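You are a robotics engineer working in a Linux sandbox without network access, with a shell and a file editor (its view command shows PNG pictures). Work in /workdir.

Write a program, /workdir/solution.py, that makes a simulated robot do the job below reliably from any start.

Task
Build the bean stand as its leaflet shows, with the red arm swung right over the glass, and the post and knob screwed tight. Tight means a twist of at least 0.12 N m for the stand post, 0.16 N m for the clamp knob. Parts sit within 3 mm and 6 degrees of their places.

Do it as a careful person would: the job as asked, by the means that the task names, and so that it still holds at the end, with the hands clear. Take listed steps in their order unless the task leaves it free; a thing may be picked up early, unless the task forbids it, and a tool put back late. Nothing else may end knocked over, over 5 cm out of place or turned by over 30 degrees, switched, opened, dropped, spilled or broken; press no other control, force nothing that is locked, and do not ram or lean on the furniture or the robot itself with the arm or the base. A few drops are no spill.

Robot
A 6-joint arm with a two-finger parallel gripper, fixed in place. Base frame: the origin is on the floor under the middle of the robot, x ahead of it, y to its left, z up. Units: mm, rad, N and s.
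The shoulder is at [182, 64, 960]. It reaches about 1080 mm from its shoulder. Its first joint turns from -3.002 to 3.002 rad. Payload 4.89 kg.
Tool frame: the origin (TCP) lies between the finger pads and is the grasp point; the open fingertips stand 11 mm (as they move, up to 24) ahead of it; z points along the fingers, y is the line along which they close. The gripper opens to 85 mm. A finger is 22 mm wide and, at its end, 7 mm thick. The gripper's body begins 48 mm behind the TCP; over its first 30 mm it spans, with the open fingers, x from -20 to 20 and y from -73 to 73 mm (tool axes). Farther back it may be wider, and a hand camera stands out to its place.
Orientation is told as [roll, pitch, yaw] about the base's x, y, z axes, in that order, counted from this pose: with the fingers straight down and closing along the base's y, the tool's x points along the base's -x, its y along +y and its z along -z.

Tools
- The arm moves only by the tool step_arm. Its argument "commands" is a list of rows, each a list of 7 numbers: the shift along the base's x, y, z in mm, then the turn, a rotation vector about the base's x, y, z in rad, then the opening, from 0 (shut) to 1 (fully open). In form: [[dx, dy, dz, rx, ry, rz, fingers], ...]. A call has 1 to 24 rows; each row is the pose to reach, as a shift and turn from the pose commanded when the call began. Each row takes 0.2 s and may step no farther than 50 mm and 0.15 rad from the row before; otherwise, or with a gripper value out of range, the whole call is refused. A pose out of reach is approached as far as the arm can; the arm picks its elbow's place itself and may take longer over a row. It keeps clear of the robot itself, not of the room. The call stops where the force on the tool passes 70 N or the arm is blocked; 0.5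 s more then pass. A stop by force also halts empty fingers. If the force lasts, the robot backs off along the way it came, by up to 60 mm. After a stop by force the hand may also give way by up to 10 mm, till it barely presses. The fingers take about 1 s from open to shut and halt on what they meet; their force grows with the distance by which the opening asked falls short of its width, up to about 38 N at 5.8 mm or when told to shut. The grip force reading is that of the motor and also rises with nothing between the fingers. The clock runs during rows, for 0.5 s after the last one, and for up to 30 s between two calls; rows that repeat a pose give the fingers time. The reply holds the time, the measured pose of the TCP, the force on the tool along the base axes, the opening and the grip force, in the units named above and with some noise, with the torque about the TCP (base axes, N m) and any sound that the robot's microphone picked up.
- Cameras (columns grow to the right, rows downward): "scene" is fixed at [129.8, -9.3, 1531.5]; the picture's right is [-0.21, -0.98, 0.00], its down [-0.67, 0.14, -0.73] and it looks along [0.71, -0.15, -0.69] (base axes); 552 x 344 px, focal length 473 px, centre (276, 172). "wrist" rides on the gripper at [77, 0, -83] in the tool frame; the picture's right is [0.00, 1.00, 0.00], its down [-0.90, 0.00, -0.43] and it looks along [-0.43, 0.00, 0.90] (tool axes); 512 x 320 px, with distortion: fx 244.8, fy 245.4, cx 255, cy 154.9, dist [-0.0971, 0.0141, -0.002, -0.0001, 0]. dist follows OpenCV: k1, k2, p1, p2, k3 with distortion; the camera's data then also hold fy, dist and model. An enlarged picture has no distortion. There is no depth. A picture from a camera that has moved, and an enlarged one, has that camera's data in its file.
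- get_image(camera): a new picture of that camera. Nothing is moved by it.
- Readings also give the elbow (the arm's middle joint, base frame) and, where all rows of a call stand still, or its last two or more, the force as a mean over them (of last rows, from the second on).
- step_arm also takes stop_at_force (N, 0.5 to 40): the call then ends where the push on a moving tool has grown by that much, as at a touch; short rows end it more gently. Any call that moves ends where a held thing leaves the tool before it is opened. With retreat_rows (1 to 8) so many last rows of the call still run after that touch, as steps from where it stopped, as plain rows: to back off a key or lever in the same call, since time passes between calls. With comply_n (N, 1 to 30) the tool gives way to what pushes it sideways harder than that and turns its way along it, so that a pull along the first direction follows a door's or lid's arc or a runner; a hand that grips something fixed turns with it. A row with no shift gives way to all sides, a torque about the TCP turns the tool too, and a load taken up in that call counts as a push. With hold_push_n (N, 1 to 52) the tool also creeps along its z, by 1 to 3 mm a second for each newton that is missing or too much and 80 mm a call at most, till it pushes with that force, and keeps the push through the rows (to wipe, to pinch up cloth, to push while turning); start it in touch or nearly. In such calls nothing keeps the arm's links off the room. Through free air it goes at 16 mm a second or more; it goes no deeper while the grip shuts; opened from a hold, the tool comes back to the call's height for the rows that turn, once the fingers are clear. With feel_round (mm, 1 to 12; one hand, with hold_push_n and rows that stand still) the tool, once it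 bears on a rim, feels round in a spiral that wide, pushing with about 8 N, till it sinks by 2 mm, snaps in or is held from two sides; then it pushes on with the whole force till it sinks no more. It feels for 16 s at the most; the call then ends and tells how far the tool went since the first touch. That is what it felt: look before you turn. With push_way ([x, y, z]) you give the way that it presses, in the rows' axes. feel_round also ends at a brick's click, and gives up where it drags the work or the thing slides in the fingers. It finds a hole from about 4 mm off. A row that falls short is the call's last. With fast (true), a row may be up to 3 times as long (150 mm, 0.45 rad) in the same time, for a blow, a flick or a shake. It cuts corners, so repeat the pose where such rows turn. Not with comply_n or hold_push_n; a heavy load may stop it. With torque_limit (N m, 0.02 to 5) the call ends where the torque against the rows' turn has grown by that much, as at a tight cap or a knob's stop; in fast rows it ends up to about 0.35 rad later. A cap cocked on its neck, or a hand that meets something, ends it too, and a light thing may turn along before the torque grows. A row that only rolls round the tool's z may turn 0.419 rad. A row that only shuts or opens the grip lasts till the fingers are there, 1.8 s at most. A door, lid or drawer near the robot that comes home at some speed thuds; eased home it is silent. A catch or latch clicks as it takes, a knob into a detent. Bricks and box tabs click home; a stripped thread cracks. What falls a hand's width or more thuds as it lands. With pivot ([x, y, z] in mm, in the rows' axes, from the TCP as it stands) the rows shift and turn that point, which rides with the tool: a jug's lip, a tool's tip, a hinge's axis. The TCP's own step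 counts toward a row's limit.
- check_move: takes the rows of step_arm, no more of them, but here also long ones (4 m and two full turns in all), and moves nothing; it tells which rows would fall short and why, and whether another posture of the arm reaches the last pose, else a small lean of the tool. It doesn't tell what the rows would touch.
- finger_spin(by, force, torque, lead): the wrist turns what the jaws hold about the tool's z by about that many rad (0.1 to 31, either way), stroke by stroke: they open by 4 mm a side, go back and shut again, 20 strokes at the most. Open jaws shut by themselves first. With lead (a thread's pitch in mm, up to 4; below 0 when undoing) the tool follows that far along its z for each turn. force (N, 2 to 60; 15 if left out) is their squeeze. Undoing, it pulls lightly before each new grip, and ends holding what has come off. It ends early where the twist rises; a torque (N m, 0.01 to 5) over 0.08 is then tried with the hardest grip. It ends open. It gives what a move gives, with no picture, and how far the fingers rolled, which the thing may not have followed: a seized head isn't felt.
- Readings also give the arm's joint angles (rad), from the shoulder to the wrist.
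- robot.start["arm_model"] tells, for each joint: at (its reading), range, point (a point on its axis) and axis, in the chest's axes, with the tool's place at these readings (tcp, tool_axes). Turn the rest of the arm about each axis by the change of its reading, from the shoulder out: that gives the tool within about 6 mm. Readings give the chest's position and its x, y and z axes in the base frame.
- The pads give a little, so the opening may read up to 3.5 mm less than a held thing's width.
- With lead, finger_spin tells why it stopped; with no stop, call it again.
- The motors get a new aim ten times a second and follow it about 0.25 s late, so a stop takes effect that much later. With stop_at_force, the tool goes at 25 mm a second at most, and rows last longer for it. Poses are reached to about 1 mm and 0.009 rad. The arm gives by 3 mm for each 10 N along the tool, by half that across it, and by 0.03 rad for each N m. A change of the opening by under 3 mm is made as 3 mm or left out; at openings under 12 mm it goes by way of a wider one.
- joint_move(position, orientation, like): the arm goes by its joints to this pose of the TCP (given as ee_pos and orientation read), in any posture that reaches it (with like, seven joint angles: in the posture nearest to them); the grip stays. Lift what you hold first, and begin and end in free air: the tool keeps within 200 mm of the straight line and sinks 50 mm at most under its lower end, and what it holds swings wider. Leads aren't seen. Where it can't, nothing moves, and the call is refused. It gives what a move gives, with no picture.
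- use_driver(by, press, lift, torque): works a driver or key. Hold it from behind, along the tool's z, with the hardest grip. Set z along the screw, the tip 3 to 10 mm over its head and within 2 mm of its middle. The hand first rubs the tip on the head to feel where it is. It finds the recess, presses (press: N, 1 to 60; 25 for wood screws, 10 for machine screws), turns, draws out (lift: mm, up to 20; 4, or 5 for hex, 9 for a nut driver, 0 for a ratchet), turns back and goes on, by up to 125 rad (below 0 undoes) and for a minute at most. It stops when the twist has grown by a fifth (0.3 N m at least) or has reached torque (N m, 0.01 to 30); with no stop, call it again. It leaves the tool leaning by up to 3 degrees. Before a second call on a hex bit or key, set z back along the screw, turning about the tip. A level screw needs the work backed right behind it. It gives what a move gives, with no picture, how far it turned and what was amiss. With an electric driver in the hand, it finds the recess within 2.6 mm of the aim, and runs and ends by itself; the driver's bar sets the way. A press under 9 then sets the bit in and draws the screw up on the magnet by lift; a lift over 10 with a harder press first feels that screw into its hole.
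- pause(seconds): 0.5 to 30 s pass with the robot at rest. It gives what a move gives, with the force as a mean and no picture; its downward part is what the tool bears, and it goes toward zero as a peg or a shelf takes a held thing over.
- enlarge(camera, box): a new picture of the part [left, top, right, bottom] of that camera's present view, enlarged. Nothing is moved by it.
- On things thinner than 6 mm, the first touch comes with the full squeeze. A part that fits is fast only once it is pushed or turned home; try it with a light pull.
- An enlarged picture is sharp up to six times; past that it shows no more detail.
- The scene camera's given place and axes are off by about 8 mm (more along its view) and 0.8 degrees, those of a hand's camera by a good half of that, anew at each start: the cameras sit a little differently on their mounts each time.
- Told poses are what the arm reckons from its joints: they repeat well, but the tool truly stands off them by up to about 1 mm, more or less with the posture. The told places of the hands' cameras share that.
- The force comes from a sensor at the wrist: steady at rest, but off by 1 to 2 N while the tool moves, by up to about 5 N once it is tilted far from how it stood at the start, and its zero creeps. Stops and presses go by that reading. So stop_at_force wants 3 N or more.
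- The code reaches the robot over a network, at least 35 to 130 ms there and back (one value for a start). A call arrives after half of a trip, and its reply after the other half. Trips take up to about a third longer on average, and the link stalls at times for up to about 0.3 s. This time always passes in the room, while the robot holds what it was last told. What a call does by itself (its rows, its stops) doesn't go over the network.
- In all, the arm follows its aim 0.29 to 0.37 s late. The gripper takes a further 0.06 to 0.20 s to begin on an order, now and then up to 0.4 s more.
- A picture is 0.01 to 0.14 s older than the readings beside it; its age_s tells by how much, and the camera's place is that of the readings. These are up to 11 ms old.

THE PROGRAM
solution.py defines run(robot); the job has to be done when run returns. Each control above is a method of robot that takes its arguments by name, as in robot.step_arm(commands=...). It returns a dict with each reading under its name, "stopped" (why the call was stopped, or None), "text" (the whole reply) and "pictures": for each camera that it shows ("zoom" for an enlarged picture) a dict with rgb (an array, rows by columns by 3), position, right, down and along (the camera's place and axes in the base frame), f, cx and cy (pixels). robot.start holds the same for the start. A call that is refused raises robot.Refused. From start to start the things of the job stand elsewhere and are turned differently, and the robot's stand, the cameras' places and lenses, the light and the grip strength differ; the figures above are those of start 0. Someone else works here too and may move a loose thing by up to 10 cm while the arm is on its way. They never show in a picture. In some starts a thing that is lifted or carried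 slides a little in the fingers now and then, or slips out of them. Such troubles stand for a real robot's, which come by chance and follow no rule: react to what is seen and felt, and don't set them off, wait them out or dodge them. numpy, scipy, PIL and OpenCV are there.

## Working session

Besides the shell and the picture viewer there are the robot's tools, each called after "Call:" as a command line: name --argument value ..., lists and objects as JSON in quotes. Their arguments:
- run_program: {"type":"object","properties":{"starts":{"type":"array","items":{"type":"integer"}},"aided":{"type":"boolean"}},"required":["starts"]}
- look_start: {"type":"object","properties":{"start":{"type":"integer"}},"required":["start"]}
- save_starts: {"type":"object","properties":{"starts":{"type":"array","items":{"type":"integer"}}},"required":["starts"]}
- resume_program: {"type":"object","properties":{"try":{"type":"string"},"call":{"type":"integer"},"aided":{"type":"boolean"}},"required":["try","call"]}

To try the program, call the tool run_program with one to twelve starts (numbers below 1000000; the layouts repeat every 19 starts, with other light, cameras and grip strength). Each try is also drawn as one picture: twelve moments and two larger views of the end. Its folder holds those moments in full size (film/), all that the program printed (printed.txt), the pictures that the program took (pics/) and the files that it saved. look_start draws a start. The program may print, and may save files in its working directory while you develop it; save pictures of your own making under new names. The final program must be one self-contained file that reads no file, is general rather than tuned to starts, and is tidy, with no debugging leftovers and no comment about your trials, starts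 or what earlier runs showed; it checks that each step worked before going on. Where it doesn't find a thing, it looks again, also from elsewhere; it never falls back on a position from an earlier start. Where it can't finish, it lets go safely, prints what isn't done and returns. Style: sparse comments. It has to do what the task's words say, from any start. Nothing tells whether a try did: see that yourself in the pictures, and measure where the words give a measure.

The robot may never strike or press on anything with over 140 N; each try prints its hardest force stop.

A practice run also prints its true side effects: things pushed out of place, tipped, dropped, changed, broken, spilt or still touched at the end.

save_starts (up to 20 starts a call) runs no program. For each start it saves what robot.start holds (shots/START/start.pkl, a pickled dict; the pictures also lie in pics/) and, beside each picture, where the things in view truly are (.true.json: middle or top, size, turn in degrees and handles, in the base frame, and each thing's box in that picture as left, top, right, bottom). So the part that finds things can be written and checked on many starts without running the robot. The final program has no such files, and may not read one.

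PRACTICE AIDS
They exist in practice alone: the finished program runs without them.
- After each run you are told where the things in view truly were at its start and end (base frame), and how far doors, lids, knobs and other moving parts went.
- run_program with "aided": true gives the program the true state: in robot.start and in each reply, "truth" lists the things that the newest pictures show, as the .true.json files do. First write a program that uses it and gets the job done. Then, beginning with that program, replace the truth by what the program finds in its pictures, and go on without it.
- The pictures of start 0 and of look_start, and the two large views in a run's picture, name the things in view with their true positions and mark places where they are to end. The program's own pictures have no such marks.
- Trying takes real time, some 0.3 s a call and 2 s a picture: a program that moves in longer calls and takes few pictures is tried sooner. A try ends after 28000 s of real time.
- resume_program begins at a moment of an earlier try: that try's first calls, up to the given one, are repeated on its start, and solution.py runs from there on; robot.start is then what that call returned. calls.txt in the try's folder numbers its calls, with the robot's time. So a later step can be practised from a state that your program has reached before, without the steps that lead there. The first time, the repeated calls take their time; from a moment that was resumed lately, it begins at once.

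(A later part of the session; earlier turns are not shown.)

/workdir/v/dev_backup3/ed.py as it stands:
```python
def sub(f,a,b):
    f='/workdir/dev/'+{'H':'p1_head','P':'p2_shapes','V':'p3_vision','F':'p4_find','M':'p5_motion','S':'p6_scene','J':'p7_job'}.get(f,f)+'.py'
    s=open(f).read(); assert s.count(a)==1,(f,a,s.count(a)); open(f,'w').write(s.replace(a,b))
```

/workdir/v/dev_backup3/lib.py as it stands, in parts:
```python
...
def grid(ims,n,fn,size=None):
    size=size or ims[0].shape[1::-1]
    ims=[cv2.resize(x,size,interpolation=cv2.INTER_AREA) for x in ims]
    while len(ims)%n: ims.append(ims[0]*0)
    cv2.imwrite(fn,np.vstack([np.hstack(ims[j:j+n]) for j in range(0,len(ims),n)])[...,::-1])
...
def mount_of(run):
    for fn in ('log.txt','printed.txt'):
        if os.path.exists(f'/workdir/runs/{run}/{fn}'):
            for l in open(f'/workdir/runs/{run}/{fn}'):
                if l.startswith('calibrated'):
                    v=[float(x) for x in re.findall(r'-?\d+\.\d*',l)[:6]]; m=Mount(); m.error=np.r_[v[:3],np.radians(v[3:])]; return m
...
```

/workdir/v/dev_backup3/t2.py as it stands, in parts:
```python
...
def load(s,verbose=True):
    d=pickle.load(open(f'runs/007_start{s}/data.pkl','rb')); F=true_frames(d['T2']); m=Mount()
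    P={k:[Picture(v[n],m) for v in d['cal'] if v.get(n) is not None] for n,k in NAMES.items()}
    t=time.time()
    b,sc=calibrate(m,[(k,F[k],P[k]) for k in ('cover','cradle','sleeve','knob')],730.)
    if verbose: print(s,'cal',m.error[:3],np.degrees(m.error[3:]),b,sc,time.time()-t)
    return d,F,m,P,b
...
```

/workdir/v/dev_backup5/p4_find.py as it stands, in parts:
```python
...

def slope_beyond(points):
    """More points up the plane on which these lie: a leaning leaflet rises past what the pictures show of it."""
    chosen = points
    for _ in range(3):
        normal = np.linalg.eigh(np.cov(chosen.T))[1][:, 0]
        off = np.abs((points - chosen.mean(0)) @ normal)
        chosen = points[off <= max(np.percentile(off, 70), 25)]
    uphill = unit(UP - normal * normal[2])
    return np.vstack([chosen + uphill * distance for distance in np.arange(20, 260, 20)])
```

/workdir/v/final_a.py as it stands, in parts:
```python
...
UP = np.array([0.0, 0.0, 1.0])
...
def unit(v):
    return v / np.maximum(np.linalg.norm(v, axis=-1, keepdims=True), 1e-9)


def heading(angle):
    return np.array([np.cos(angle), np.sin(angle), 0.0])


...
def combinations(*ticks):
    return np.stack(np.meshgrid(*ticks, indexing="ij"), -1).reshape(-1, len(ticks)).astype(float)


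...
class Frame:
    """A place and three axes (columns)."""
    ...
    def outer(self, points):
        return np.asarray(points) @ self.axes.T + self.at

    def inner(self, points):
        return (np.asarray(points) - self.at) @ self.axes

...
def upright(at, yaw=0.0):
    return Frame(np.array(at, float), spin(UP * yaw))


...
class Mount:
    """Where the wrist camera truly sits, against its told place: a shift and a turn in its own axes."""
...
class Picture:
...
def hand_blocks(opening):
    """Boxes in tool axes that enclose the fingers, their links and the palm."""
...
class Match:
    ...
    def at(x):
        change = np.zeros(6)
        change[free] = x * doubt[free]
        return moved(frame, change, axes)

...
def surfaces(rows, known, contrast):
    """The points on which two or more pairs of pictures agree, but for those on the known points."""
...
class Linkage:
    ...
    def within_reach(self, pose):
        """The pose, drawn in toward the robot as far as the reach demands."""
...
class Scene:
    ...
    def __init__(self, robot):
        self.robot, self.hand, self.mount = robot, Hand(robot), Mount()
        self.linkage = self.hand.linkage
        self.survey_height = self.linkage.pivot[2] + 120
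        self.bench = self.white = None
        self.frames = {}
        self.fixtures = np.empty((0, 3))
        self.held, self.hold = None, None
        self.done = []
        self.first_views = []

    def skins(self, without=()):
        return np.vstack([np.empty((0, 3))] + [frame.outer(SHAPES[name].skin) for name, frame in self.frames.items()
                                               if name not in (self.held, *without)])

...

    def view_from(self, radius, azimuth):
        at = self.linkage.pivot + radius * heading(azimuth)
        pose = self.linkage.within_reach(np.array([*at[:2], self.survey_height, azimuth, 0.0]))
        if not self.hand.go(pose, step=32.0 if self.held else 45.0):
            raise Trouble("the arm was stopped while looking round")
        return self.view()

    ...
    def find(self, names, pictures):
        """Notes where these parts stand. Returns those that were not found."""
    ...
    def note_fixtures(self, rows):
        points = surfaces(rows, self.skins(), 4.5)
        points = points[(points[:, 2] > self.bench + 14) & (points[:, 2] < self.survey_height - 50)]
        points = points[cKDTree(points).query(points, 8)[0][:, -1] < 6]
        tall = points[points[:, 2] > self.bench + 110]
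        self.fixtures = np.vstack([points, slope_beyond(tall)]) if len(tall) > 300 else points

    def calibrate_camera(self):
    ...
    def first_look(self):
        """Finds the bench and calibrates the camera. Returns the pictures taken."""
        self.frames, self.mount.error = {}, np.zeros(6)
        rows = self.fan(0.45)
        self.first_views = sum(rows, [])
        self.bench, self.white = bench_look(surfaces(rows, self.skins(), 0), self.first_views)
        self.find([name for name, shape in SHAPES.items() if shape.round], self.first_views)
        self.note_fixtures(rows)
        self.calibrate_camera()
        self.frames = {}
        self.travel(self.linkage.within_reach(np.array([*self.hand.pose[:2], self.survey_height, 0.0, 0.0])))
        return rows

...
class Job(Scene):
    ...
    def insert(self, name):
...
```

Call:
run_program --starts '[0,1,2,3,5,7,8,10,11,12,13,15]' --aided true

```text
start 0: the program ran to its end; ended at 47 s after 53 calls; force stops 0; side effects: none; picture: runs/056_start0/film.png
truly, at the start (base frame, mm): stand base middle [928.0, 89.0, 741.0], turned -51.0 degrees; glass cradle middle [988.0, -206.0, 742.0], turned -1.0 degrees; measuring glass middle [1019.0, -63.0, 763.0], turned -11.0 degrees; spacer sleeve middle [940.0, -95.0, 745.0], turned 146.0 degrees; swing arm middle [806.0, 40.0, 741.0], turned -70.0 degrees; bean hopper middle [641.0, 1.0, 772.0], turned -46.0 degrees; stopper rod middle [720.0, 140.0, 806.0], turned -45.0 degrees; hopper cover middle [759.0, -117.0, 742.0], turned -127.0 degrees; stand post middle [679.0, 99.0, 800.0], turned -45.0 degrees; clamp knob middle [690.0, -80.0, 741.0], turned -118.0 degrees
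truly, at the end (base frame, mm): stand base middle [928.0, 89.0, 741.0], turned -51.0 degrees; glass cradle middle [988.0, -206.0, 742.0], turned -1.0 degrees; measuring glass middle [1019.0, -63.0, 763.0], turned -11.0 degrees; spacer sleeve middle [940.0, -95.0, 745.0], turned 146.0 degrees; swing arm middle [806.0, 40.0, 741.0], turned -70.0 degrees; bean hopper middle [641.0, 1.0, 772.0], turned -46.0 degrees; stopper rod middle [720.0, 140.0, 806.0], turned -45.0 degrees; hopper cover middle [759.0, -117.0, 742.0], turned -127.0 degrees; stand post middle [679.0, 99.0, 800.0], turned -45.0 degrees; clamp knob middle [690.0, -80.0, 741.0], turned -118.0 degrees

start 1: the program ran to its end; ended at 51 s after 53 calls; force stops 0; side effects: none; picture: runs/056_start1/film.png
truly, at the start (base frame, mm): stand base middle [796.0, 103.0, 741.0], turned -57.0 degrees; glass cradle middle [967.0, -42.0, 742.0], turned 51.0 degrees; measuring glass middle [856.0, -104.0, 763.0], turned -6.0 degrees; spacer sleeve middle [685.0, 327.0, 745.0], turned -40.0 degrees; swing arm middle [744.0, -8.0, 741.0], turned -43.0 degrees; bean hopper middle [609.0, 39.0, 772.0], turned 7.0 degrees; stopper rod middle [614.0, 175.0, 806.0], turned -45.0 degrees; hopper cover middle [782.0, -162.0, 742.0], turned 143.0 degrees; stand post middle [573.0, 134.0, 800.0], turned -45.0 degrees; clamp knob middle [703.0, -85.0, 741.0], turned -122.0 degrees; green bulb adapter middle [479.0, 264.0, 777.0], turned -45.0 degrees; blue bulb adapter middle [422.0, 207.0, 777.0], turned -45.0 degrees; blue bulb middle [418.0, 325.0, 772.0], turned -45.0 degrees; red bulb middle [361.0, 268.0, 772.0], turned -45.0 degrees; yellow bulb adapter middle [357.0, 385.0, 777.0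], turned -45.0 degrees; dome night light middle [301.0, 329.0, 773.0], turned -45.0 degrees
truly, at the end (base frame, mm): stand base middle [796.0, 103.0, 741.0], turned -57.0 degrees; glass cradle middle [967.0, -42.0, 742.0], turned 51.0 degrees; measuring glass middle [856.0, -104.0, 763.0], turned -6.0 degrees; spacer sleeve middle [685.0, 327.0, 745.0], turned -40.0 degrees; swing arm middle [744.0, -8.0, 741.0], turned -43.0 degrees; bean hopper middle [609.0, 39.0, 772.0], turned 7.0 degrees; stopper rod middle [614.0, 175.0, 806.0], turned -45.0 degrees; hopper cover middle [782.0, -162.0, 742.0], turned 143.0 degrees; stand post middle [573.0, 134.0, 800.0], turned -45.0 degrees; clamp knob middle [703.0, -85.0, 741.0], turned -122.0 degrees

start 2: the program ran to its end; ended at 51 s after 53 calls; force stops 0; side effects: none; picture: runs/056_start2/film.png
truly, at the start (base frame, mm): stand base middle [869.0, -2.0, 741.0], turned -50.0 degrees; glass cradle middle [999.0, -150.0, 742.0], turned -169.0 degrees; measuring glass middle [842.0, -130.0, 763.0], turned 124.0 degrees; spacer sleeve middle [724.0, 14.0, 745.0], turned -174.0 degrees; swing arm middle [683.0, -67.0, 741.0], turned -45.0 degrees; bean hopper middle [666.0, 215.0, 772.0], turned -55.0 degrees; stopper rod middle [649.0, 69.0, 806.0], turned -45.0 degrees; hopper cover middle [877.0, -272.0, 742.0], turned 2.0 degrees; stand post middle [608.0, 28.0, 800.0], turned -45.0 degrees; clamp knob middle [725.0, -210.0, 741.0], turned 147.0 degrees; green bulb adapter middle [514.0, 158.0, 777.0], turned -45.0 degrees; blue bulb adapter middle [457.0, 101.0, 777.0], turned -45.0 degrees; blue bulb middle [453.0, 218.0, 772.0], turned -45.0 degrees; red bulb middle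 [397.0, 162.0, 772.0], turned -45.0 degrees; yellow bulb adapter middle [392.0, 279.0, 777.0], turned -45.0 degrees; dome night light middle [336.0, 223.0, 773.0], turned -45.0 degrees
truly, at the end (base frame, mm): stand base middle [869.0, -2.0, 741.0], turned -50.0 degrees; glass cradle middle [999.0, -150.0, 742.0], turned -169.0 degrees; measuring glass middle [842.0, -130.0, 763.0], turned 124.0 degrees; spacer sleeve middle [724.0, 14.0, 745.0], turned -174.0 degrees; swing arm middle [683.0, -67.0, 741.0], turned -45.0 degrees; bean hopper middle [666.0, 215.0, 772.0], turned -55.0 degrees; stopper rod middle [649.0, 69.0, 806.0], turned -45.0 degrees; hopper cover middle [877.0, -272.0, 742.0], turned 2.0 degrees; stand post middle [608.0, 28.0, 800.0], turned -45.0 degrees; clamp knob middle [725.0, -210.0, 741.0], turned 147.0 degrees

start 3: the program ran to its end; ended at 53 s after 53 calls; force stops 0; side effects: none; picture: runs/056_start3/film.png
truly, at the start (base frame, mm): stand base middle [770.0, 41.0, 741.0], turned -36.0 degrees; glass cradle middle [894.0, -58.0, 742.0], turned 134.0 degrees; measuring glass middle [904.0, -204.0, 763.0], turned -97.0 degrees; spacer sleeve middle [559.0, -82.0, 745.0], turned -108.0 degrees; swing arm middle [692.0, -104.0, 741.0], turned 57.0 degrees; bean hopper middle [642.0, -24.0, 772.0], turned 124.0 degrees; stopper rod middle [578.0, 69.0, 806.0], turned -45.0 degrees; hopper cover middle [769.0, -267.0, 742.0], turned 42.0 degrees; stand post middle [537.0, 28.0, 800.0], turned -45.0 degrees; clamp knob middle [619.0, -199.0, 741.0], turned -161.0 degrees
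truly, at the end (base frame, mm): stand base middle [770.0, 41.0, 741.0], turned -36.0 degrees; glass cradle middle [894.0, -58.0, 742.0], turned 134.0 degrees; measuring glass middle [904.0, -204.0, 763.0], turned -97.0 degrees; spacer sleeve middle [559.0, -82.0, 745.0], turned -108.0 degrees; swing arm middle [692.0, -104.0, 741.0], turned 57.0 degrees; bean hopper middle [642.0, -24.0, 772.0], turned 124.0 degrees; stopper rod middle [578.0, 69.0, 806.0], turned -45.0 degrees; hopper cover middle [769.0, -267.0, 742.0], turned 42.0 degrees; stand post middle [537.0, 28.0, 800.0], turned -45.0 degrees; clamp knob middle [619.0, -199.0, 741.0], turned -161.0 degrees

start 5: the program ran to its end; ended at 48 s after 53 calls; force stops 0; side effects: none; picture: runs/056_start5/film.png
truly, at the start (base frame, mm): stand base middle [843.0, 71.0, 741.0], turned -45.0 degrees; glass cradle middle [853.0, -135.0, 742.0], turned 78.0 degrees; measuring glass middle [923.0, -64.0, 763.0], turned 12.0 degrees; spacer sleeve middle [690.0, 62.0, 745.0], turned -139.0 degrees; swing arm middle [761.0, -46.0, 741.0], turned 158.0 degrees; bean hopper middle [613.0, 197.0, 772.0], turned 104.0 degrees; stopper rod middle [649.0, 140.0, 806.0], turned -45.0 degrees; hopper cover middle [697.0, -142.0, 742.0], turned -74.0 degrees; stand post middle [608.0, 99.0, 800.0], turned -45.0 degrees; clamp knob middle [631.0, -2.0, 741.0], turned 69.0 degrees; blue bulb adapter middle [458.0, 172.0, 777.0], turned -45.0 degrees; green bulb adapter middle [514.0, 228.0, 777.0], turned -45.0 degrees; red bulb middle [397.0, 233.0, 772.0], turned -45.0 degrees; blue bulb middle [453.0, 289.0, 772.0], turned -45.0 degrees; yellow bulb adapter middle [392.0, 350.0, 777.0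], turned -45.0 degrees
truly, at the end (base frame, mm): stand base middle [843.0, 71.0, 741.0], turned -45.0 degrees; glass cradle middle [853.0, -135.0, 742.0], turned 78.0 degrees; measuring glass middle [923.0, -64.0, 763.0], turned 12.0 degrees; spacer sleeve middle [690.0, 62.0, 745.0], turned -139.0 degrees; swing arm middle [761.0, -46.0, 741.0], turned 158.0 degrees; bean hopper middle [613.0, 197.0, 772.0], turned 104.0 degrees; stopper rod middle [649.0, 140.0, 806.0], turned -45.0 degrees; hopper cover middle [697.0, -142.0, 742.0], turned -74.0 degrees; stand post middle [608.0, 99.0, 800.0], turned -45.0 degrees; clamp knob middle [631.0, -2.0, 741.0], turned 69.0 degrees

start 7: the program ran to its end; ended at 49 s after 53 calls; force stops 0; side effects: none; picture: runs/056_start7/film.png
truly, at the start (base frame, mm): stand base middle [861.0, 149.0, 741.0], turned -46.0 degrees; glass cradle middle [878.0, -156.0, 742.0], turned 116.0 degrees; measuring glass middle [943.0, -73.0, 763.0], turned 11.0 degrees; spacer sleeve middle [828.0, -97.0, 745.0], turned 45.0 degrees; swing arm middle [767.0, 36.0, 741.0], turned 112.0 degrees; bean hopper middle [575.0, 110.0, 772.0], turned -13.0 degrees; stopper rod middle [684.0, 175.0, 806.0], turned -45.0 degrees; hopper cover middle [1033.0, -10.0, 742.0], turned 100.0 degrees; stand post middle [643.0, 134.0, 800.0], turned -45.0 degrees; clamp knob middle [677.0, -23.0, 741.0], turned 82.0 degrees
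truly, at the end (base frame, mm): stand base middle [861.0, 149.0, 741.0], turned -46.0 degrees; glass cradle middle [878.0, -156.0, 742.0], turned 116.0 degrees; measuring glass middle [943.0, -73.0, 763.0], turned 11.0 degrees; spacer sleeve middle [828.0, -97.0, 745.0], turned 45.0 degrees; swing arm middle [767.0, 36.0, 741.0], turned 112.0 degrees; stopper rod middle [684.0, 175.0, 806.0], turned -45.0 degrees; hopper cover middle [1033.0, -10.0, 742.0], turned 100.0 degrees; stand post middle [643.0, 134.0, 800.0], turned -45.0 degrees; clamp knob middle [677.0, -23.0, 741.0], turned 82.0 degrees

start 8: the program ran to its end; ended at 48 s after 53 calls; force stops 0; side effects: none; picture: runs/056_start8/film.png
truly, at the start (base frame, mm): stand base middle [752.0, 150.0, 741.0], turned -53.0 degrees; glass cradle middle [970.0, -49.0, 742.0], turned -31.0 degrees; measuring glass middle [871.0, -65.0, 763.0], turned 133.0 degrees; spacer sleeve middle [566.0, 107.0, 745.0], turned -89.0 degrees; swing arm middle [712.0, 7.0, 741.0], turned -73.0 degrees; bean hopper middle [535.0, 262.0, 772.0], turned 5.0 degrees; stopper rod middle [578.0, 211.0, 806.0], turned -45.0 degrees; hopper cover middle [674.0, -107.0, 742.0], turned -171.0 degrees; stand post middle [537.0, 170.0, 800.0], turned -45.0 degrees; clamp knob middle [608.0, -28.0, 741.0], turned -172.0 degrees; blue bulb adapter middle [387.0, 243.0, 777.0], turned -45.0 degrees; green bulb adapter middle [443.0, 299.0, 777.0], turned -45.0 degrees
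truly, at the end (base frame, mm): stand base middle [752.0, 150.0, 741.0], turned -53.0 degrees; glass cradle middle [970.0, -49.0, 742.0], turned -31.0 degrees; measuring glass middle [871.0, -65.0, 763.0], turned 133.0 degrees; spacer sleeve middle [566.0, 107.0, 745.0], turned -89.0 degrees; swing arm middle [712.0, 7.0, 741.0], turned -73.0 degrees; bean hopper middle [535.0, 262.0, 772.0], turned 5.0 degrees; stopper rod middle [578.0, 211.0, 806.0], turned -45.0 degrees; hopper cover middle [674.0, -107.0, 742.0], turned -171.0 degrees; stand post middle [537.0, 170.0, 800.0], turned -45.0 degrees; clamp knob middle [608.0, -28.0, 741.0], turned -172.0 degrees; fuse box middle [884.0, -205.0, 739.0], turned 39.0 degrees

start 10: the program ran to its end; ended at 49 s after 53 calls; force stops 0; side effects: none; picture: runs/056_start10/film.png
truly, at the start (base frame, mm): stand base middle [911.0, -59.0, 741.0], turned -46.0 degrees; glass cradle middle [997.0, -252.0, 742.0], turned -117.0 degrees; measuring glass middle [897.0, -190.0, 763.0], turned 51.0 degrees; spacer sleeve middle [891.0, -276.0, 745.0], turned 66.0 degrees; swing arm middle [776.0, -111.0, 741.0], turned -58.0 degrees; bean hopper middle [610.0, -60.0, 772.0], turned -106.0 degrees; stopper rod middle [684.0, 34.0, 806.0], turned -45.0 degrees; hopper cover middle [786.0, -289.0, 742.0], turned -111.0 degrees; stand post middle [643.0, -7.0, 800.0], turned -45.0 degrees; clamp knob middle [703.0, -154.0, 741.0], turned -168.0 degrees; blue bulb adapter middle [493.0, 66.0, 777.0], turned -45.0 degrees; green bulb adapter middle [549.0, 122.0, 777.0], turned -45.0 degrees; red bulb middle [432.0, 127.0, 772.0], turned -45.0 degrees; blue bulb middle [489.0, 183.0, 772.0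], turned -45.0 degrees; dome night light middle [371.0, 187.0, 773.0], turned -45.0 degrees; yellow bulb adapter middle [428.0, 244.0, 777.0], turned -45.0 degrees
truly, at the end (base frame, mm): stand base middle [911.0, -59.0, 741.0], turned -46.0 degrees; glass cradle middle [997.0, -252.0, 742.0], turned -117.0 degrees; measuring glass middle [897.0, -190.0, 763.0], turned 51.0 degrees; spacer sleeve middle [891.0, -276.0, 745.0], turned 66.0 degrees; swing arm middle [776.0, -111.0, 741.0], turned -58.0 degrees; bean hopper middle [610.0, -60.0, 772.0], turned -106.0 degrees; stopper rod middle [684.0, 34.0, 806.0], turned -45.0 degrees; hopper cover middle [786.0, -289.0, 742.0], turned -111.0 degrees; stand post middle [643.0, -7.0, 800.0], turned -45.0 degrees; clamp knob middle [703.0, -154.0, 741.0], turned -168.0 degrees

start 11: the program ran to its end; ended at 48 s after 53 calls; force stops 0; side effects: none; picture: runs/056_start11/film.png
truly, at the start (base frame, mm): stand base middle [825.0, 231.0, 741.0], turned -68.0 degrees; glass cradle middle [808.0, -52.0, 742.0], turned -149.0 degrees; measuring glass middle [943.0, 94.0, 763.0], turned 133.0 degrees; spacer sleeve middle [575.0, 310.0, 745.0], turned 45.0 degrees; swing arm middle [700.0, 105.0, 741.0], turned 50.0 degrees; bean hopper middle [699.0, 427.0, 772.0], turned 124.0 degrees; stopper rod middle [649.0, 281.0, 806.0], turned -45.0 degrees; hopper cover middle [853.0, 36.0, 742.0], turned -33.0 degrees; stand post middle [608.0, 240.0, 800.0], turned -45.0 degrees; clamp knob middle [756.0, 20.0, 741.0], turned 134.0 degrees; blue bulb adapter middle [458.0, 313.0, 777.0], turned -45.0 degrees; red bulb middle [397.0, 374.0, 772.0], turned -45.0 degrees; dome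 night light middle [336.0, 435.0, 773.0], turned -45.0 degrees; green bulb adapter middle [514.0, 370.0, 777.0], turned -45.0 degrees; blue bulb middle [453.0, 431.0, 772.0], turned -45.0 degrees; yellow bulb adapter middle [392.0, 491.0, 777.0], turned -45.0 degrees
truly, at the end (base frame, mm): stand base middle [825.0, 231.0, 741.0], turned -68.0 degrees; glass cradle middle [808.0, -52.0, 742.0], turned -149.0 degrees; measuring glass middle [943.0, 94.0, 763.0], turned 133.0 degrees; spacer sleeve middle [575.0, 310.0, 745.0], turned 45.0 degrees; swing arm middle [700.0, 105.0, 741.0], turned 50.0 degrees; bean hopper middle [699.0, 427.0, 772.0], turned 124.0 degrees; stopper rod middle [649.0, 281.0, 806.0], turned -45.0 degrees; hopper cover middle [853.0, 36.0, 742.0], turned -33.0 degrees; stand post middle [608.0, 240.0, 800.0], turned -45.0 degrees; clamp knob middle [756.0, 20.0, 741.0], turned 134.0 degrees

start 12: the program ran to its end; ended at 52 s after 53 calls; force stops 0; side effects: none; picture: runs/056_start12/film.png
truly, at the start (base frame, mm): stand base middle [903.0, 67.0, 741.0], turned -63.0 degrees; glass cradle middle [1070.0, -40.0, 742.0], turned 26.0 degrees; measuring glass middle [920.0, -193.0, 763.0], turned -80.0 degrees; spacer sleeve middle [624.0, 65.0, 745.0], turned -28.0 degrees; swing arm middle [795.0, -4.0, 741.0], turned -52.0 degrees; bean hopper middle [643.0, 173.0, 772.0], turned 52.0 degrees; stopper rod middle [720.0, 140.0, 806.0], turned -45.0 degrees; hopper cover middle [786.0, -119.0, 742.0], turned 149.0 degrees; stand post middle [679.0, 99.0, 800.0], turned -45.0 degrees; clamp knob middle [723.0, -70.0, 741.0], turned -39.0 degrees; red bulb middle [467.0, 233.0, 772.0], turned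 -45.0 degrees; dome night light middle [407.0, 293.0, 773.0], turned -45.0 degrees; blue bulb middle [524.0, 289.0, 772.0], turned -45.0 degrees; yellow bulb adapter middle [463.0, 350.0, 777.0], turned -45.0 degrees; blue bulb adapter middle [528.0, 172.0, 777.0], turned -45.0 degrees; green bulb adapter middle [585.0, 228.0, 777.0], turned -45.0 degrees
truly, at the end (base frame, mm): stand base middle [903.0, 67.0, 741.0], turned -63.0 degrees; glass cradle middle [1070.0, -40.0, 742.0], turned 26.0 degrees; measuring glass middle [920.0, -193.0, 763.0], turned -80.0 degrees; spacer sleeve middle [624.0, 65.0, 745.0], turned -28.0 degrees; swing arm middle [795.0, -4.0, 741.0], turned -52.0 degrees; bean hopper middle [643.0, 173.0, 772.0], turned 52.0 degrees; stopper rod middle [720.0, 140.0, 806.0], turned -45.0 degrees; hopper cover middle [786.0, -119.0, 742.0], turned 149.0 degrees; stand post middle [679.0, 99.0, 800.0], turned -45.0 degrees; clamp knob middle [723.0, -70.0, 741.0], turned -39.0 degrees

start 13: the program ran to its end; ended at 51 s after 53 calls; force stops 0; side effects: none; picture: runs/056_start13/film.png
truly, at the start (base frame, mm): stand base middle [975.0, 129.0, 741.0], turned -44.0 degrees; glass cradle middle [1013.0, -176.0, 742.0], turned 145.0 degrees; measuring glass middle [859.0, -59.0, 763.0], turned -6.0 degrees; spacer sleeve middle [924.0, -227.0, 745.0], turned -39.0 degrees; swing arm middle [756.0, 23.0, 741.0], turned -56.0 degrees; bean hopper middle [819.0, 310.0, 772.0], turned 125.0 degrees; stopper rod middle [755.0, 175.0, 806.0], turned -45.0 degrees; hopper cover middle [813.0, 109.0, 742.0], turned -136.0 degrees; stand post middle [714.0, 134.0, 800.0], turned -45.0 degrees; clamp knob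 middle [590.0, 118.0, 741.0], turned 84.0 degrees; dome night light middle [442.0, 329.0, 773.0], turned -45.0 degrees; yellow bulb adapter middle [499.0, 385.0, 777.0], turned -45.0 degrees; red bulb middle [503.0, 268.0, 772.0], turned -45.0 degrees; blue bulb middle [559.0, 325.0, 772.0], turned -45.0 degrees; blue bulb adapter middle [564.0, 207.0, 777.0], turned -45.0 degrees; green bulb adapter middle [620.0, 264.0, 777.0], turned -45.0 degrees
truly, at the end (base frame, mm): stand base middle [975.0, 129.0, 741.0], turned -44.0 degrees; glass cradle middle [1013.0, -176.0, 742.0], turned 145.0 degrees; measuring glass middle [859.0, -59.0, 763.0], turned -6.0 degrees; spacer sleeve middle [924.0, -227.0, 745.0], turned -39.0 degrees; swing arm middle [756.0, 23.0, 741.0], turned -56.0 degrees; bean hopper middle [819.0, 310.0, 772.0], turned 125.0 degrees; stopper rod middle [755.0, 175.0, 806.0], turned -45.0 degrees; hopper cover middle [813.0, 109.0, 742.0], turned -136.0 degrees; stand post middle [714.0, 134.0, 800.0], turned -45.0 degrees; clamp knob middle [590.0, 118.0, 741.0], turned 84.0 degrees

start 15: the program ran to its end; ended at 51 s after 53 calls; force stops 0; side effects: none; picture: runs/056_start15/film.png
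truly, at the start (base frame, mm): stand base middle [814.0, 57.0, 741.0], turned -47.0 degrees; glass cradle middle [947.0, -45.0, 742.0], turned 128.0 degrees; measuring glass middle [870.0, -224.0, 763.0], turned -77.0 degrees; spacer sleeve middle [824.0, -277.0, 745.0], turned -33.0 degrees; swing arm middle [690.0, -9.0, 741.0], turned -58.0 degrees; bean hopper middle [636.0, 214.0, 772.0], turned -119.0 degrees; stopper rod middle [614.0, 105.0, 806.0], turned -45.0 degrees; hopper cover middle [728.0, -187.0, 742.0], turned 103.0 degrees; stand post middle [573.0, 64.0, 800.0], turned -45.0 degrees; clamp knob middle [609.0, -81.0, 741.0], turned 56.0 degrees
truly, at the end (base frame, mm): stand base middle [814.0, 57.0, 741.0], turned -47.0 degrees; glass cradle middle [947.0, -45.0, 742.0], turned 128.0 degrees; measuring glass middle [870.0, -224.0, 763.0], turned -77.0 degrees; spacer sleeve middle [824.0, -277.0, 745.0], turned -33.0 degrees; swing arm middle [690.0, -9.0, 741.0], turned -58.0 degrees; bean hopper middle [636.0, 214.0, 772.0], turned -119.0 degrees; stopper rod middle [614.0, 105.0, 806.0], turned -45.0 degrees; hopper cover middle [728.0, -187.0, 742.0], turned 103.0 degrees; stand post middle [573.0, 64.0, 800.0], turned -45.0 degrees; clamp knob middle [609.0, -81.0, 741.0], turned 56.0 degrees
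```

```bash
cd /workdir && cp v/final_a.py solution.py; cat runs/056_start13/log.txt | head -16; cat > dev/t33.py <<'E'
exec(open('/workdir/dev/lib.py').read())
ims=[]
for s in (13,3):
    D=pickle.load(open(f'runs/056_start{s}/boards.pkl','rb'))
    for t in (-0.5,-0.75):
        ims+=[np.asarray(p['rgb']) for p in D['extra'][t][::2]]
grid(ims,4,'v/a.png',(448,280))
for f in sorted(glob.glob('runs/056_*/boards.pkl')):
    D=pickle.load(open(f,'rb')); print(f,D['pivot'],[(n[:4],t['centre'],t['yaw']) for n,t in D['T'].items() if 'leaflet' in n])
E
python3 dev/t33.py
```

```text
-0.5 -0.45 True 341.13 [-0.37  0.58  0.1 ]
-0.5 -0.3 True 341.13 [ 0.2  -0.39 -0.2 ]
-0.5 -0.15 True 341.13 [ 0.04  0.56 -0.2 ]
-0.5 -0.0 True 341.13 [ 0.4  0.1 -0.1]
-0.5 0.15 True 341.13 [-0.06  0.24  0.  ]
-0.5 0.3 True 341.13 [-0.3  -0.11 -0.2 ]
-0.5 0.45 True 341.13 [-0.17 -0.18 -0.3 ]
-0.75 0.45 True 403.79 [-0.67 -0.08  0.1 ]
-0.75 0.3 True 403.79 [ 0.2  -0.21  0.2 ]
-0.75 0.15 True 403.79 [-0.06 -0.26  0.2 ]
-0.75 0.0 True 403.79 [ 0.5 -0.1  0.1]
-0.75 -0.15 True 403.79 [-0.06 -0.44  0.  ]
-0.75 -0.3 True 403.79 [-0.3   0.01  0.1 ]
-0.75 -0.45 True 403.79 [-0.57 -0.12  0.2 ]
runs/056_start0/boards.pkl [ 60.   -0.2 960.2] [('lamp', [692.0, 579.0, 863.0], -45.0)]
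runs/056_start1/boards.pkl [ 60.1   0.  960.2] [('bean', [952.0, 239.0, 863.0], -45.0)]
runs/056_start10/boards.pkl [ 60.2   0.1 960.3] [('lamp', [657.0, 473.0, 863.0], -45.0), ('bean', [1009.0, 103.0, 863.0], -49.0)]
runs/056_start11/boards.pkl [ 60.1   0.1 960.1] []
runs/056_start12/boards.pkl [ 59.9   0.1 960. ] []
runs/056_start13/boards.pkl [ 59.8   0.2 960. ] []
runs/056_start15/boards.pkl [ 59.9  -0.1 960. ] [('lamp', [586.0, 544.0, 863.0], -45.0), ('bean', [950.0, 179.0, 863.0], -45.0)]
runs/056_start2/boards.pkl [ 60.   0. 960.] [('lamp', [621.0, 508.0, 863.0], -45.0), ('bean', [959.0, 162.0, 863.0], -45.0)]
runs/056_start3/boards.pkl [ 60.   -0.2 960. ] [('lamp', [551.0, 508.0, 863.0], -45.0), ('bean', [926.0, 134.0, 863.0], -45.0)]
runs/056_start5/boards.pkl [ 60.1  -0.2 959.9] [('lamp', [621.0, 579.0, 863.0], -45.0), ('bean', [938.0, 228.0, 863.0], -43.0)]
runs/056_start7/boards.pkl [ 60.1   0.1 959.9] [('lamp', [657.0, 614.0, 863.0], -45.0)]
runs/056_start8/boards.pkl [ 59.9   0.1 959.9] [('bean', [862.0, 319.0, 863.0], -49.0)]
```

View /workdir/v/a.png

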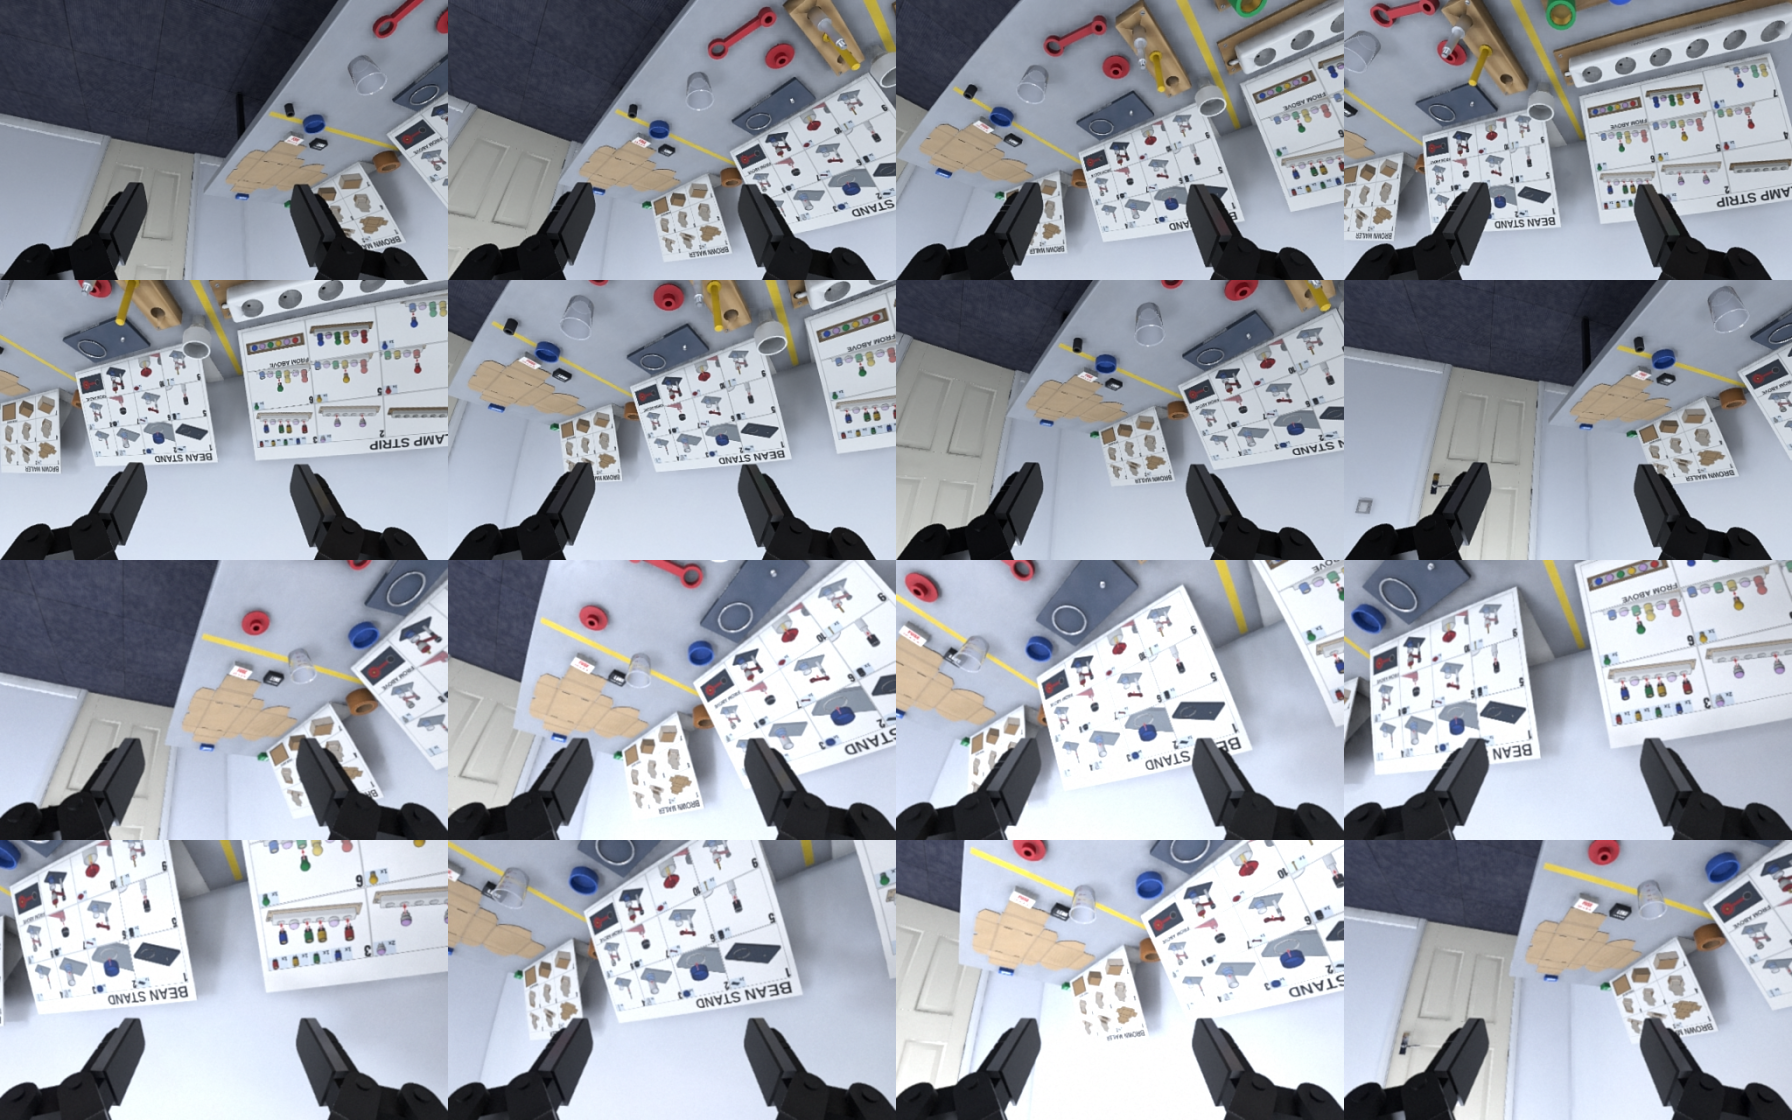

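```bash
cd /workdir && cat > dev/t34.py <<'E'
exec(open('/workdir/dev/lib.py').read())
out={}
for f in sorted(glob.glob('runs/056_*/boards.pkl')):
    s=int(f.split('start')[1].split('/')[0]); D=pickle.load(open(f,'rb'))
    ms=[m for m in (mount_of(r.split('/')[-1]) for r in sorted(glob.glob(f'runs/*_start{s}'))) if m]
    m=ms[-1] if ms else Mount()
    for t in (-0.5,-0.75):
        row=[Picture(p,m,hand_blocks(85)) for p in D['extra'][t]]
        t0=time.time(); p=surfaces([row],np.empty((0,3)),4.5)
        p=p[(p[:,2]>744)&(p[:,2]<1030)]
        out[s,t]=p; print(s,t,len(ms),m.error[:3],len(p),(p[:,2]>840).sum(),round(time.time()-t0,1))
pickle.dump(out,open('v/boardpts.pkl','wb'))
E
python3 dev/t34.py; cat > dev/t35.py <<'E'
exec(open('/workdir/dev/lib.py').read())
P=pickle.load(open('v/boardpts.pkl','rb'))
def img(fix):
    H=np.zeros((400,400),np.float32); c=np.clip(((fix[:,:2]-[400,-400])/3).astype(int),0,399); np.maximum.at(H,tuple(c.T),fix[:,2]-730)
    im=cv2.applyColorMap(np.clip(H*0.85,0,255).astype('u1'),cv2.COLORMAP_TURBO)[...,::-1].copy(); im[H==0]=0
    return im[::-1,::-1].copy()
grid([cv2.putText(img(P[s,t]),f'{s} {t}',(4,20),0,0.7,(255,255,255),1) for t in (-0.5,-0.75) for s in (13,3,8,12)],4,'v/a.png')
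E
python3 dev/t35.py
```

```text
0 -0.5 2 [1.96 5.94 7.54] 15331 3211 1.2
0 -0.75 2 [1.96 5.94 7.54] 14206 6065 1.1
1 -0.5 0 [0. 0. 0.] 15011 4517 1.1
1 -0.75 0 [0. 0. 0.] 16159 7948 1.1
10 -0.5 0 [0. 0. 0.] 19080 5895 1.1
10 -0.75 0 [0. 0. 0.] 18502 9030 1.1
11 -0.5 0 [0. 0. 0.] 10024 2110 1.3
11 -0.75 0 [0. 0. 0.] 10503 4661 1.1
12 -0.5 0 [0. 0. 0.] 13409 2922 1.2
12 -0.75 0 [0. 0. 0.] 13799 6018 1.1
13 -0.5 2 [ 1.1  -5.12 -4.41] 16950 4023 1.1
13 -0.75 2 [ 1.1  -5.12 -4.41] 16414 7157 1.1
15 -0.5 0 [0. 0. 0.] 12637 4020 1.1
15 -0.75 0 [0. 0. 0.] 13935 6802 1.1
2 -0.5 0 [0. 0. 0.] 18981 6217 1.4
2 -0.75 0 [0. 0. 0.] 18619 9344 1.5
3 -0.5 0 [0. 0. 0.] 16015 5782 1.2
3 -0.75 0 [0. 0. 0.] 15493 7621 1.1
5 -0.5 1 [ 3.61 -3.56  2.65] 17624 5810 1.1
5 -0.75 1 [ 3.61 -3.56  2.65] 16974 8249 1.2
7 -0.5 0 [0. 0. 0.] 20185 3598 1.1
7 -0.75 0 [0. 0. 0.] 18412 7670 1.5
8 -0.5 1 [-2.31  2.6   9.09] 13768 3951 1.5
8 -0.75 1 [-2.31  2.6   9.09] 15309 7324 1.1
```

View /workdir/v/a.png

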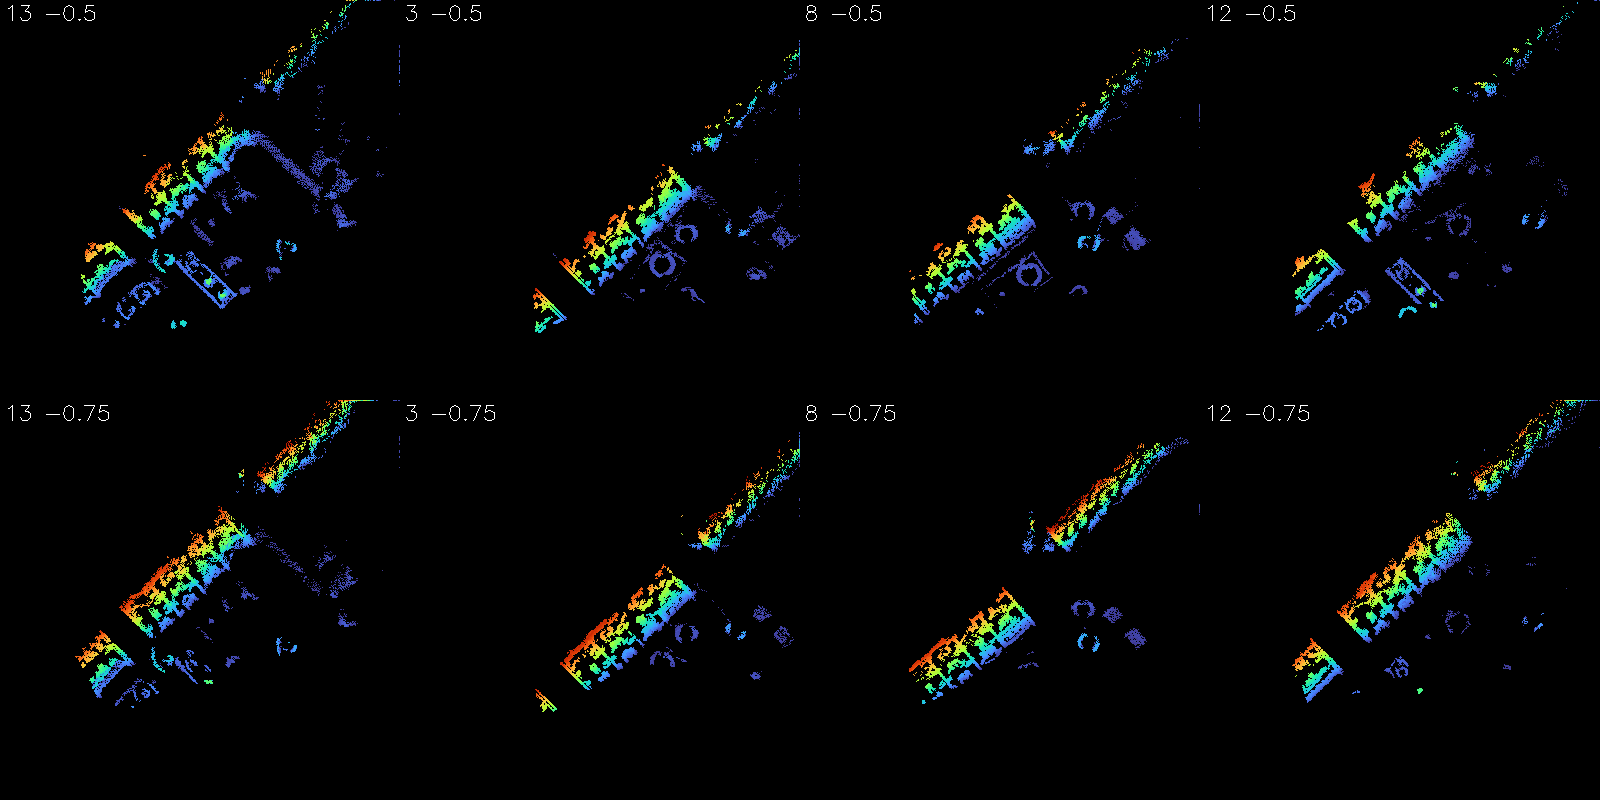

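```bash
cd /workdir && python3 - <<'E'
import sys; sys.path.insert(0,'dev')
from ed import sub
s=open('dev/p4_find.py').read()
i=s.index('def slope_beyond'); j=s.find('\n\n\n',i)
old=s[i:j if j>0 else len(s)].rstrip('\n')
sub('F',old,'''def boards(points, bench):
    """Points all over, and behind, the leaning boards whose printed parts are among these points."""
    tall, filled = points[points[:, 2] > bench + 110], [np.empty((0, 3))]
    cells = tuple(np.clip(np.round(tall[:, :2] / 15).astype(int) + 100, 0, 249).T)
    taken = np.zeros((250, 250), bool)
    taken[cells] = True
    groups = ndimage.label(taken, np.ones((3, 3)))[0][cells]
    for group in np.flatnonzero(np.bincount(groups) > 200):
        own = flat = tall[groups == group]
        for _ in range(3):
            normal = np.linalg.eigh(np.cov(flat.T))[1][:, 0]
            off = np.abs((own - flat.mean(0)) @ normal)
            flat = own[off <= np.percentile(off, 85)]
        uphill = unit(UP - normal * normal[2])
        board = Frame(flat.mean(0), np.array([np.cross(uphill, normal), uphill, normal]).T)
        (left, _, _), (right, top, _) = np.percentile(board.inner(own), [0.2, 99.8], axis=0)
        foot = (bench - board.at[2]) / max(uphill[2], 0.5)
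        face = board.outer(combinations(np.arange(left - 15, right + 15, 3), np.arange(foot, top + 250, 5), 0))
        face[:, 2] = np.minimum(face[:, 2], own[:, 2].max() + 20)
        filled.append(face)
    return np.vstack(filled)''')
sub('S','''        self.first_views = []
''','''        self.first_views, self.far_views = [], []
''')
sub('S','''    def view_from(self, radius, azimuth):
        at = self.linkage.pivot + radius * heading(azimuth)
        pose = self.linkage.within_reach(np.array([*at[:2], self.survey_height, azimuth, 0.0]))''','''    def view_from(self, radius, azimuth, tilt=0.0):
        at = self.linkage.pivot + radius * heading(azimuth)
        pose = self.linkage.within_reach(np.array([*at[:2], self.survey_height, azimuth, tilt]))''')
sub('S','''        points = surfaces(rows, self.skins(), 4.5)
        points = points[(points[:, 2] > self.bench + 14) & (points[:, 2] < self.survey_height - 50)]
        points = points[cKDTree(points).query(points, 8)[0][:, -1] < 6]
        tall = points[points[:, 2] > self.bench + 110]
        self.fixtures = np.vstack([points, slope_beyond(tall)]) if len(tall) > 300 else points
''','''        near, far = (surfaces(views, self.skins(), 4.5) for views in (rows, [self.far_views]))
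        near = near[(near[:, 2] > self.bench + 14) & (near[:, 2] < self.survey_height - 50)]
        near = near[cKDTree(near).query(near, 8)[0][:, -1] < 6]
        self.fixtures = np.vstack([near, boards(far[far[:, 2] < self.survey_height - 50], self.bench)])
''')
sub('S','''        self.first_views = sum(rows, [])
''','''        self.first_views = sum(rows, [])
        self.far_views = [self.view_from(600, azimuth, tilt=-0.75) for azimuth in np.linspace(-0.6, 0.9, 11)]
        self.view_from(600, 0.0)
''')
E
cat > dev/t36.py <<'E'
exec(open('/workdir/dev/lib.py').read())
P=pickle.load(open('v/boardpts.pkl','rb'))
TRUE={0:(1056,215,-45),1:(952,239,-45),2:(959,162,-45),3:(926,134,-45),4:(898,228,-45),5:(938,228,-43),6:(1008,241,-46),7:(1044,217,-47),8:(862,319,-49),9:(970,158,-45),10:(1009,103,-49),11:(985,356,-45),12:(1071,200,-46),13:(1092,250,-45),14:(950,183,-45),15:(950,179,-45),16:(985,215,-45),17:(950,179,-45)}
def img(fix):
    H=np.zeros((400,400),np.float32); c=np.clip(((fix[:,:2]-[400,-400])/3).astype(int),0,399); np.maximum.at(H,tuple(c.T),fix[:,2]-730)
    im=cv2.applyColorMap(np.clip(H*0.85,0,255).astype('u1'),cv2.COLORMAP_TURBO)[...,::-1].copy(); im[H==0]=0
    return im
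ims=[]
for (s,t),p in sorted(P.items()):
    if t!=-0.75: continue
    b=boards(p,730.)
    x,y,a=TRUE[s]; F=upright([x,y,730],np.radians(a))
    q=F.inner(b); q=q[(np.abs(q[:,0])<235)&(np.abs(q[:,1])<200)]
    foot=q[q[:,2]<8]; mid=q[np.abs(q[:,2]-200)<4]
    print(s,len(b),'width',q[:,0].min().round(),q[:,0].max().round(),'top',q[:,2].max().round(),'foot',np.percentile(foot[:,1],[0,50,100]).round(),'at200',np.percentile(mid[:,1],[0,50,100]).round())
    im=img(np.vstack([b,p]))
    c=((F.outer([[-210,-96,0],[210,-96,0],[210,96,0],[-210,96,0]])[:,:2]-[400,-400])/3)[:,::-1].astype(np.int32); cv2.polylines(im,[c],True,(255,255,255),1)
    ims.append(cv2.putText(im[::-1,::-1].copy(),f'{s}',(4,20),0,0.7,(255,255,255),1))
grid(ims,4,'v/a.png')
E
python3 dev/t36.py; grep -h "\] close glass" runs/0[34]*/log.txt | awk '{print $(NF-1), $NF}' | sort -n | tr '\n' ';'; echo; grep -h "\] close " runs/04*/log.txt runs/050*/log.txt | grep -v glass | awk '{print $(NF-1)}' | sort -n | tr '\n' ' '
```

```text
0 35826 width -227.0 234.0 top 286.0 foot [-101.  -99.  -97.] at200 [13. 14. 15.]
1 34118 width -223.0 235.0 top 286.0 foot [-94. -91. -87.] at200 [15. 18. 21.]
2 38184 width -229.0 229.0 top 286.0 foot [-98. -94. -91.] at200 [12. 16. 19.]
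3 35895 width -225.0 231.0 top 292.0 foot [-99. -98. -97.] at200 [ 9. 10. 12.]
5 36367 width -226.0 230.0 top 286.0 foot [-104. -100.  -97.] at200 [11. 14. 18.]
7 36617 width -235.0 216.0 top 292.0 foot [-129. -127. -124.] at200 [-15. -14. -13.]
8 31857 width -174.0 230.0 top 283.0 foot [-101.  -99.  -97.] at200 [13. 15. 17.]
10 40548 width -228.0 235.0 top 286.0 foot [-98. -93. -89.] at200 [17. 22. 26.]
11 31797 width -224.0 235.0 top 271.0 foot [-106.  -99.  -92.] at200 [12. 19. 26.]
12 39554 width -225.0 235.0 top 283.0 foot [-88. -85. -81.] at200 [21. 24. 28.]
13 39366 width -229.0 228.0 top 286.0 foot [-105. -103. -101.] at200 [12. 14. 15.]
15 35374 width -229.0 235.0 top 280.0 foot [-100.  -96.  -92.] at200 [18. 22. 26.]
-145.31 86.21;-139.63 179.75;-117.94 85.34;-117.87 85.0;-113.9 86.33;-110.56 86.3;-110.47 85.88;-109.99 85.2;-105.66 85.79;-105.14 86.31;-103.31 84.81;-91.08 83.94;-78.28 86.68;-60.53 85.68;0.1 102.2;0.13 168.18;0.13 169.36;0.13 169.5;0.13 179.06;0.13 179.29;0.13 85.83;0.15 168.31;0.15 168.9;0.15 79.85;0.15 85.36;0.15 86.78;0.16 76.67;0.16 78.17;0.16 81.19;0.16 84.12;0.16 94.23;0.17 82.36;0.17 85.2;0.17 94.07;0.17 94.24;0.17 94.63;0.18 72.37;0.18 81.63;0.18 85.03;0.19 85.07;0.19 85.08;0.19 85.19;0.19 85.55;0.19 86.94;0.19 87.01;0.2 11.95;0.2 83.63;0.2 85.42;0.2 85.5;0.2 92.37;0.21 103.44;0.21 84.73;0.21 86.35;0.21 87.15;0.22 10.83;0.22 102.34;0.23 84.07;0.24 11.06;0.24 97.23;0.25 22.48;0.25 72.78;0.25 92.38;0.25 93.13;0.27 95.03;0.29 95.91;0.32 92.24;0.34 34.17;0.39 83.56;0.4 34.52;0.41 85.02;0.41 85.29;0.44 83.63;0.48 85.78;0.62 0.0;10.5 85.54;26.51 85.9;55.5 85.33;62.19 85.31;68.0 85.17;89.54 85.43;94.41 85.49;106.24 85.54;106.75 85.61;142.19 0.0;142.19 0.0;
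-112.75 -105.25 -90.74 -85.85 -83.4 -77.46 -69.33 -52.81 -49.69 -45.96 -41.77 -24.73 -15.97 -14.2 0.17 0.19 0.25 0.5 0.51 0.52 0.54 0.55 0.57 0.61 0.71 0.74 0.74 0.75 0.76 0.76 0.76 0.76 0.77 0.78 0.81 0.83 0.83 0.85 8.92 11.31 239.71 239.71 243.67 251.8 254.48 
```

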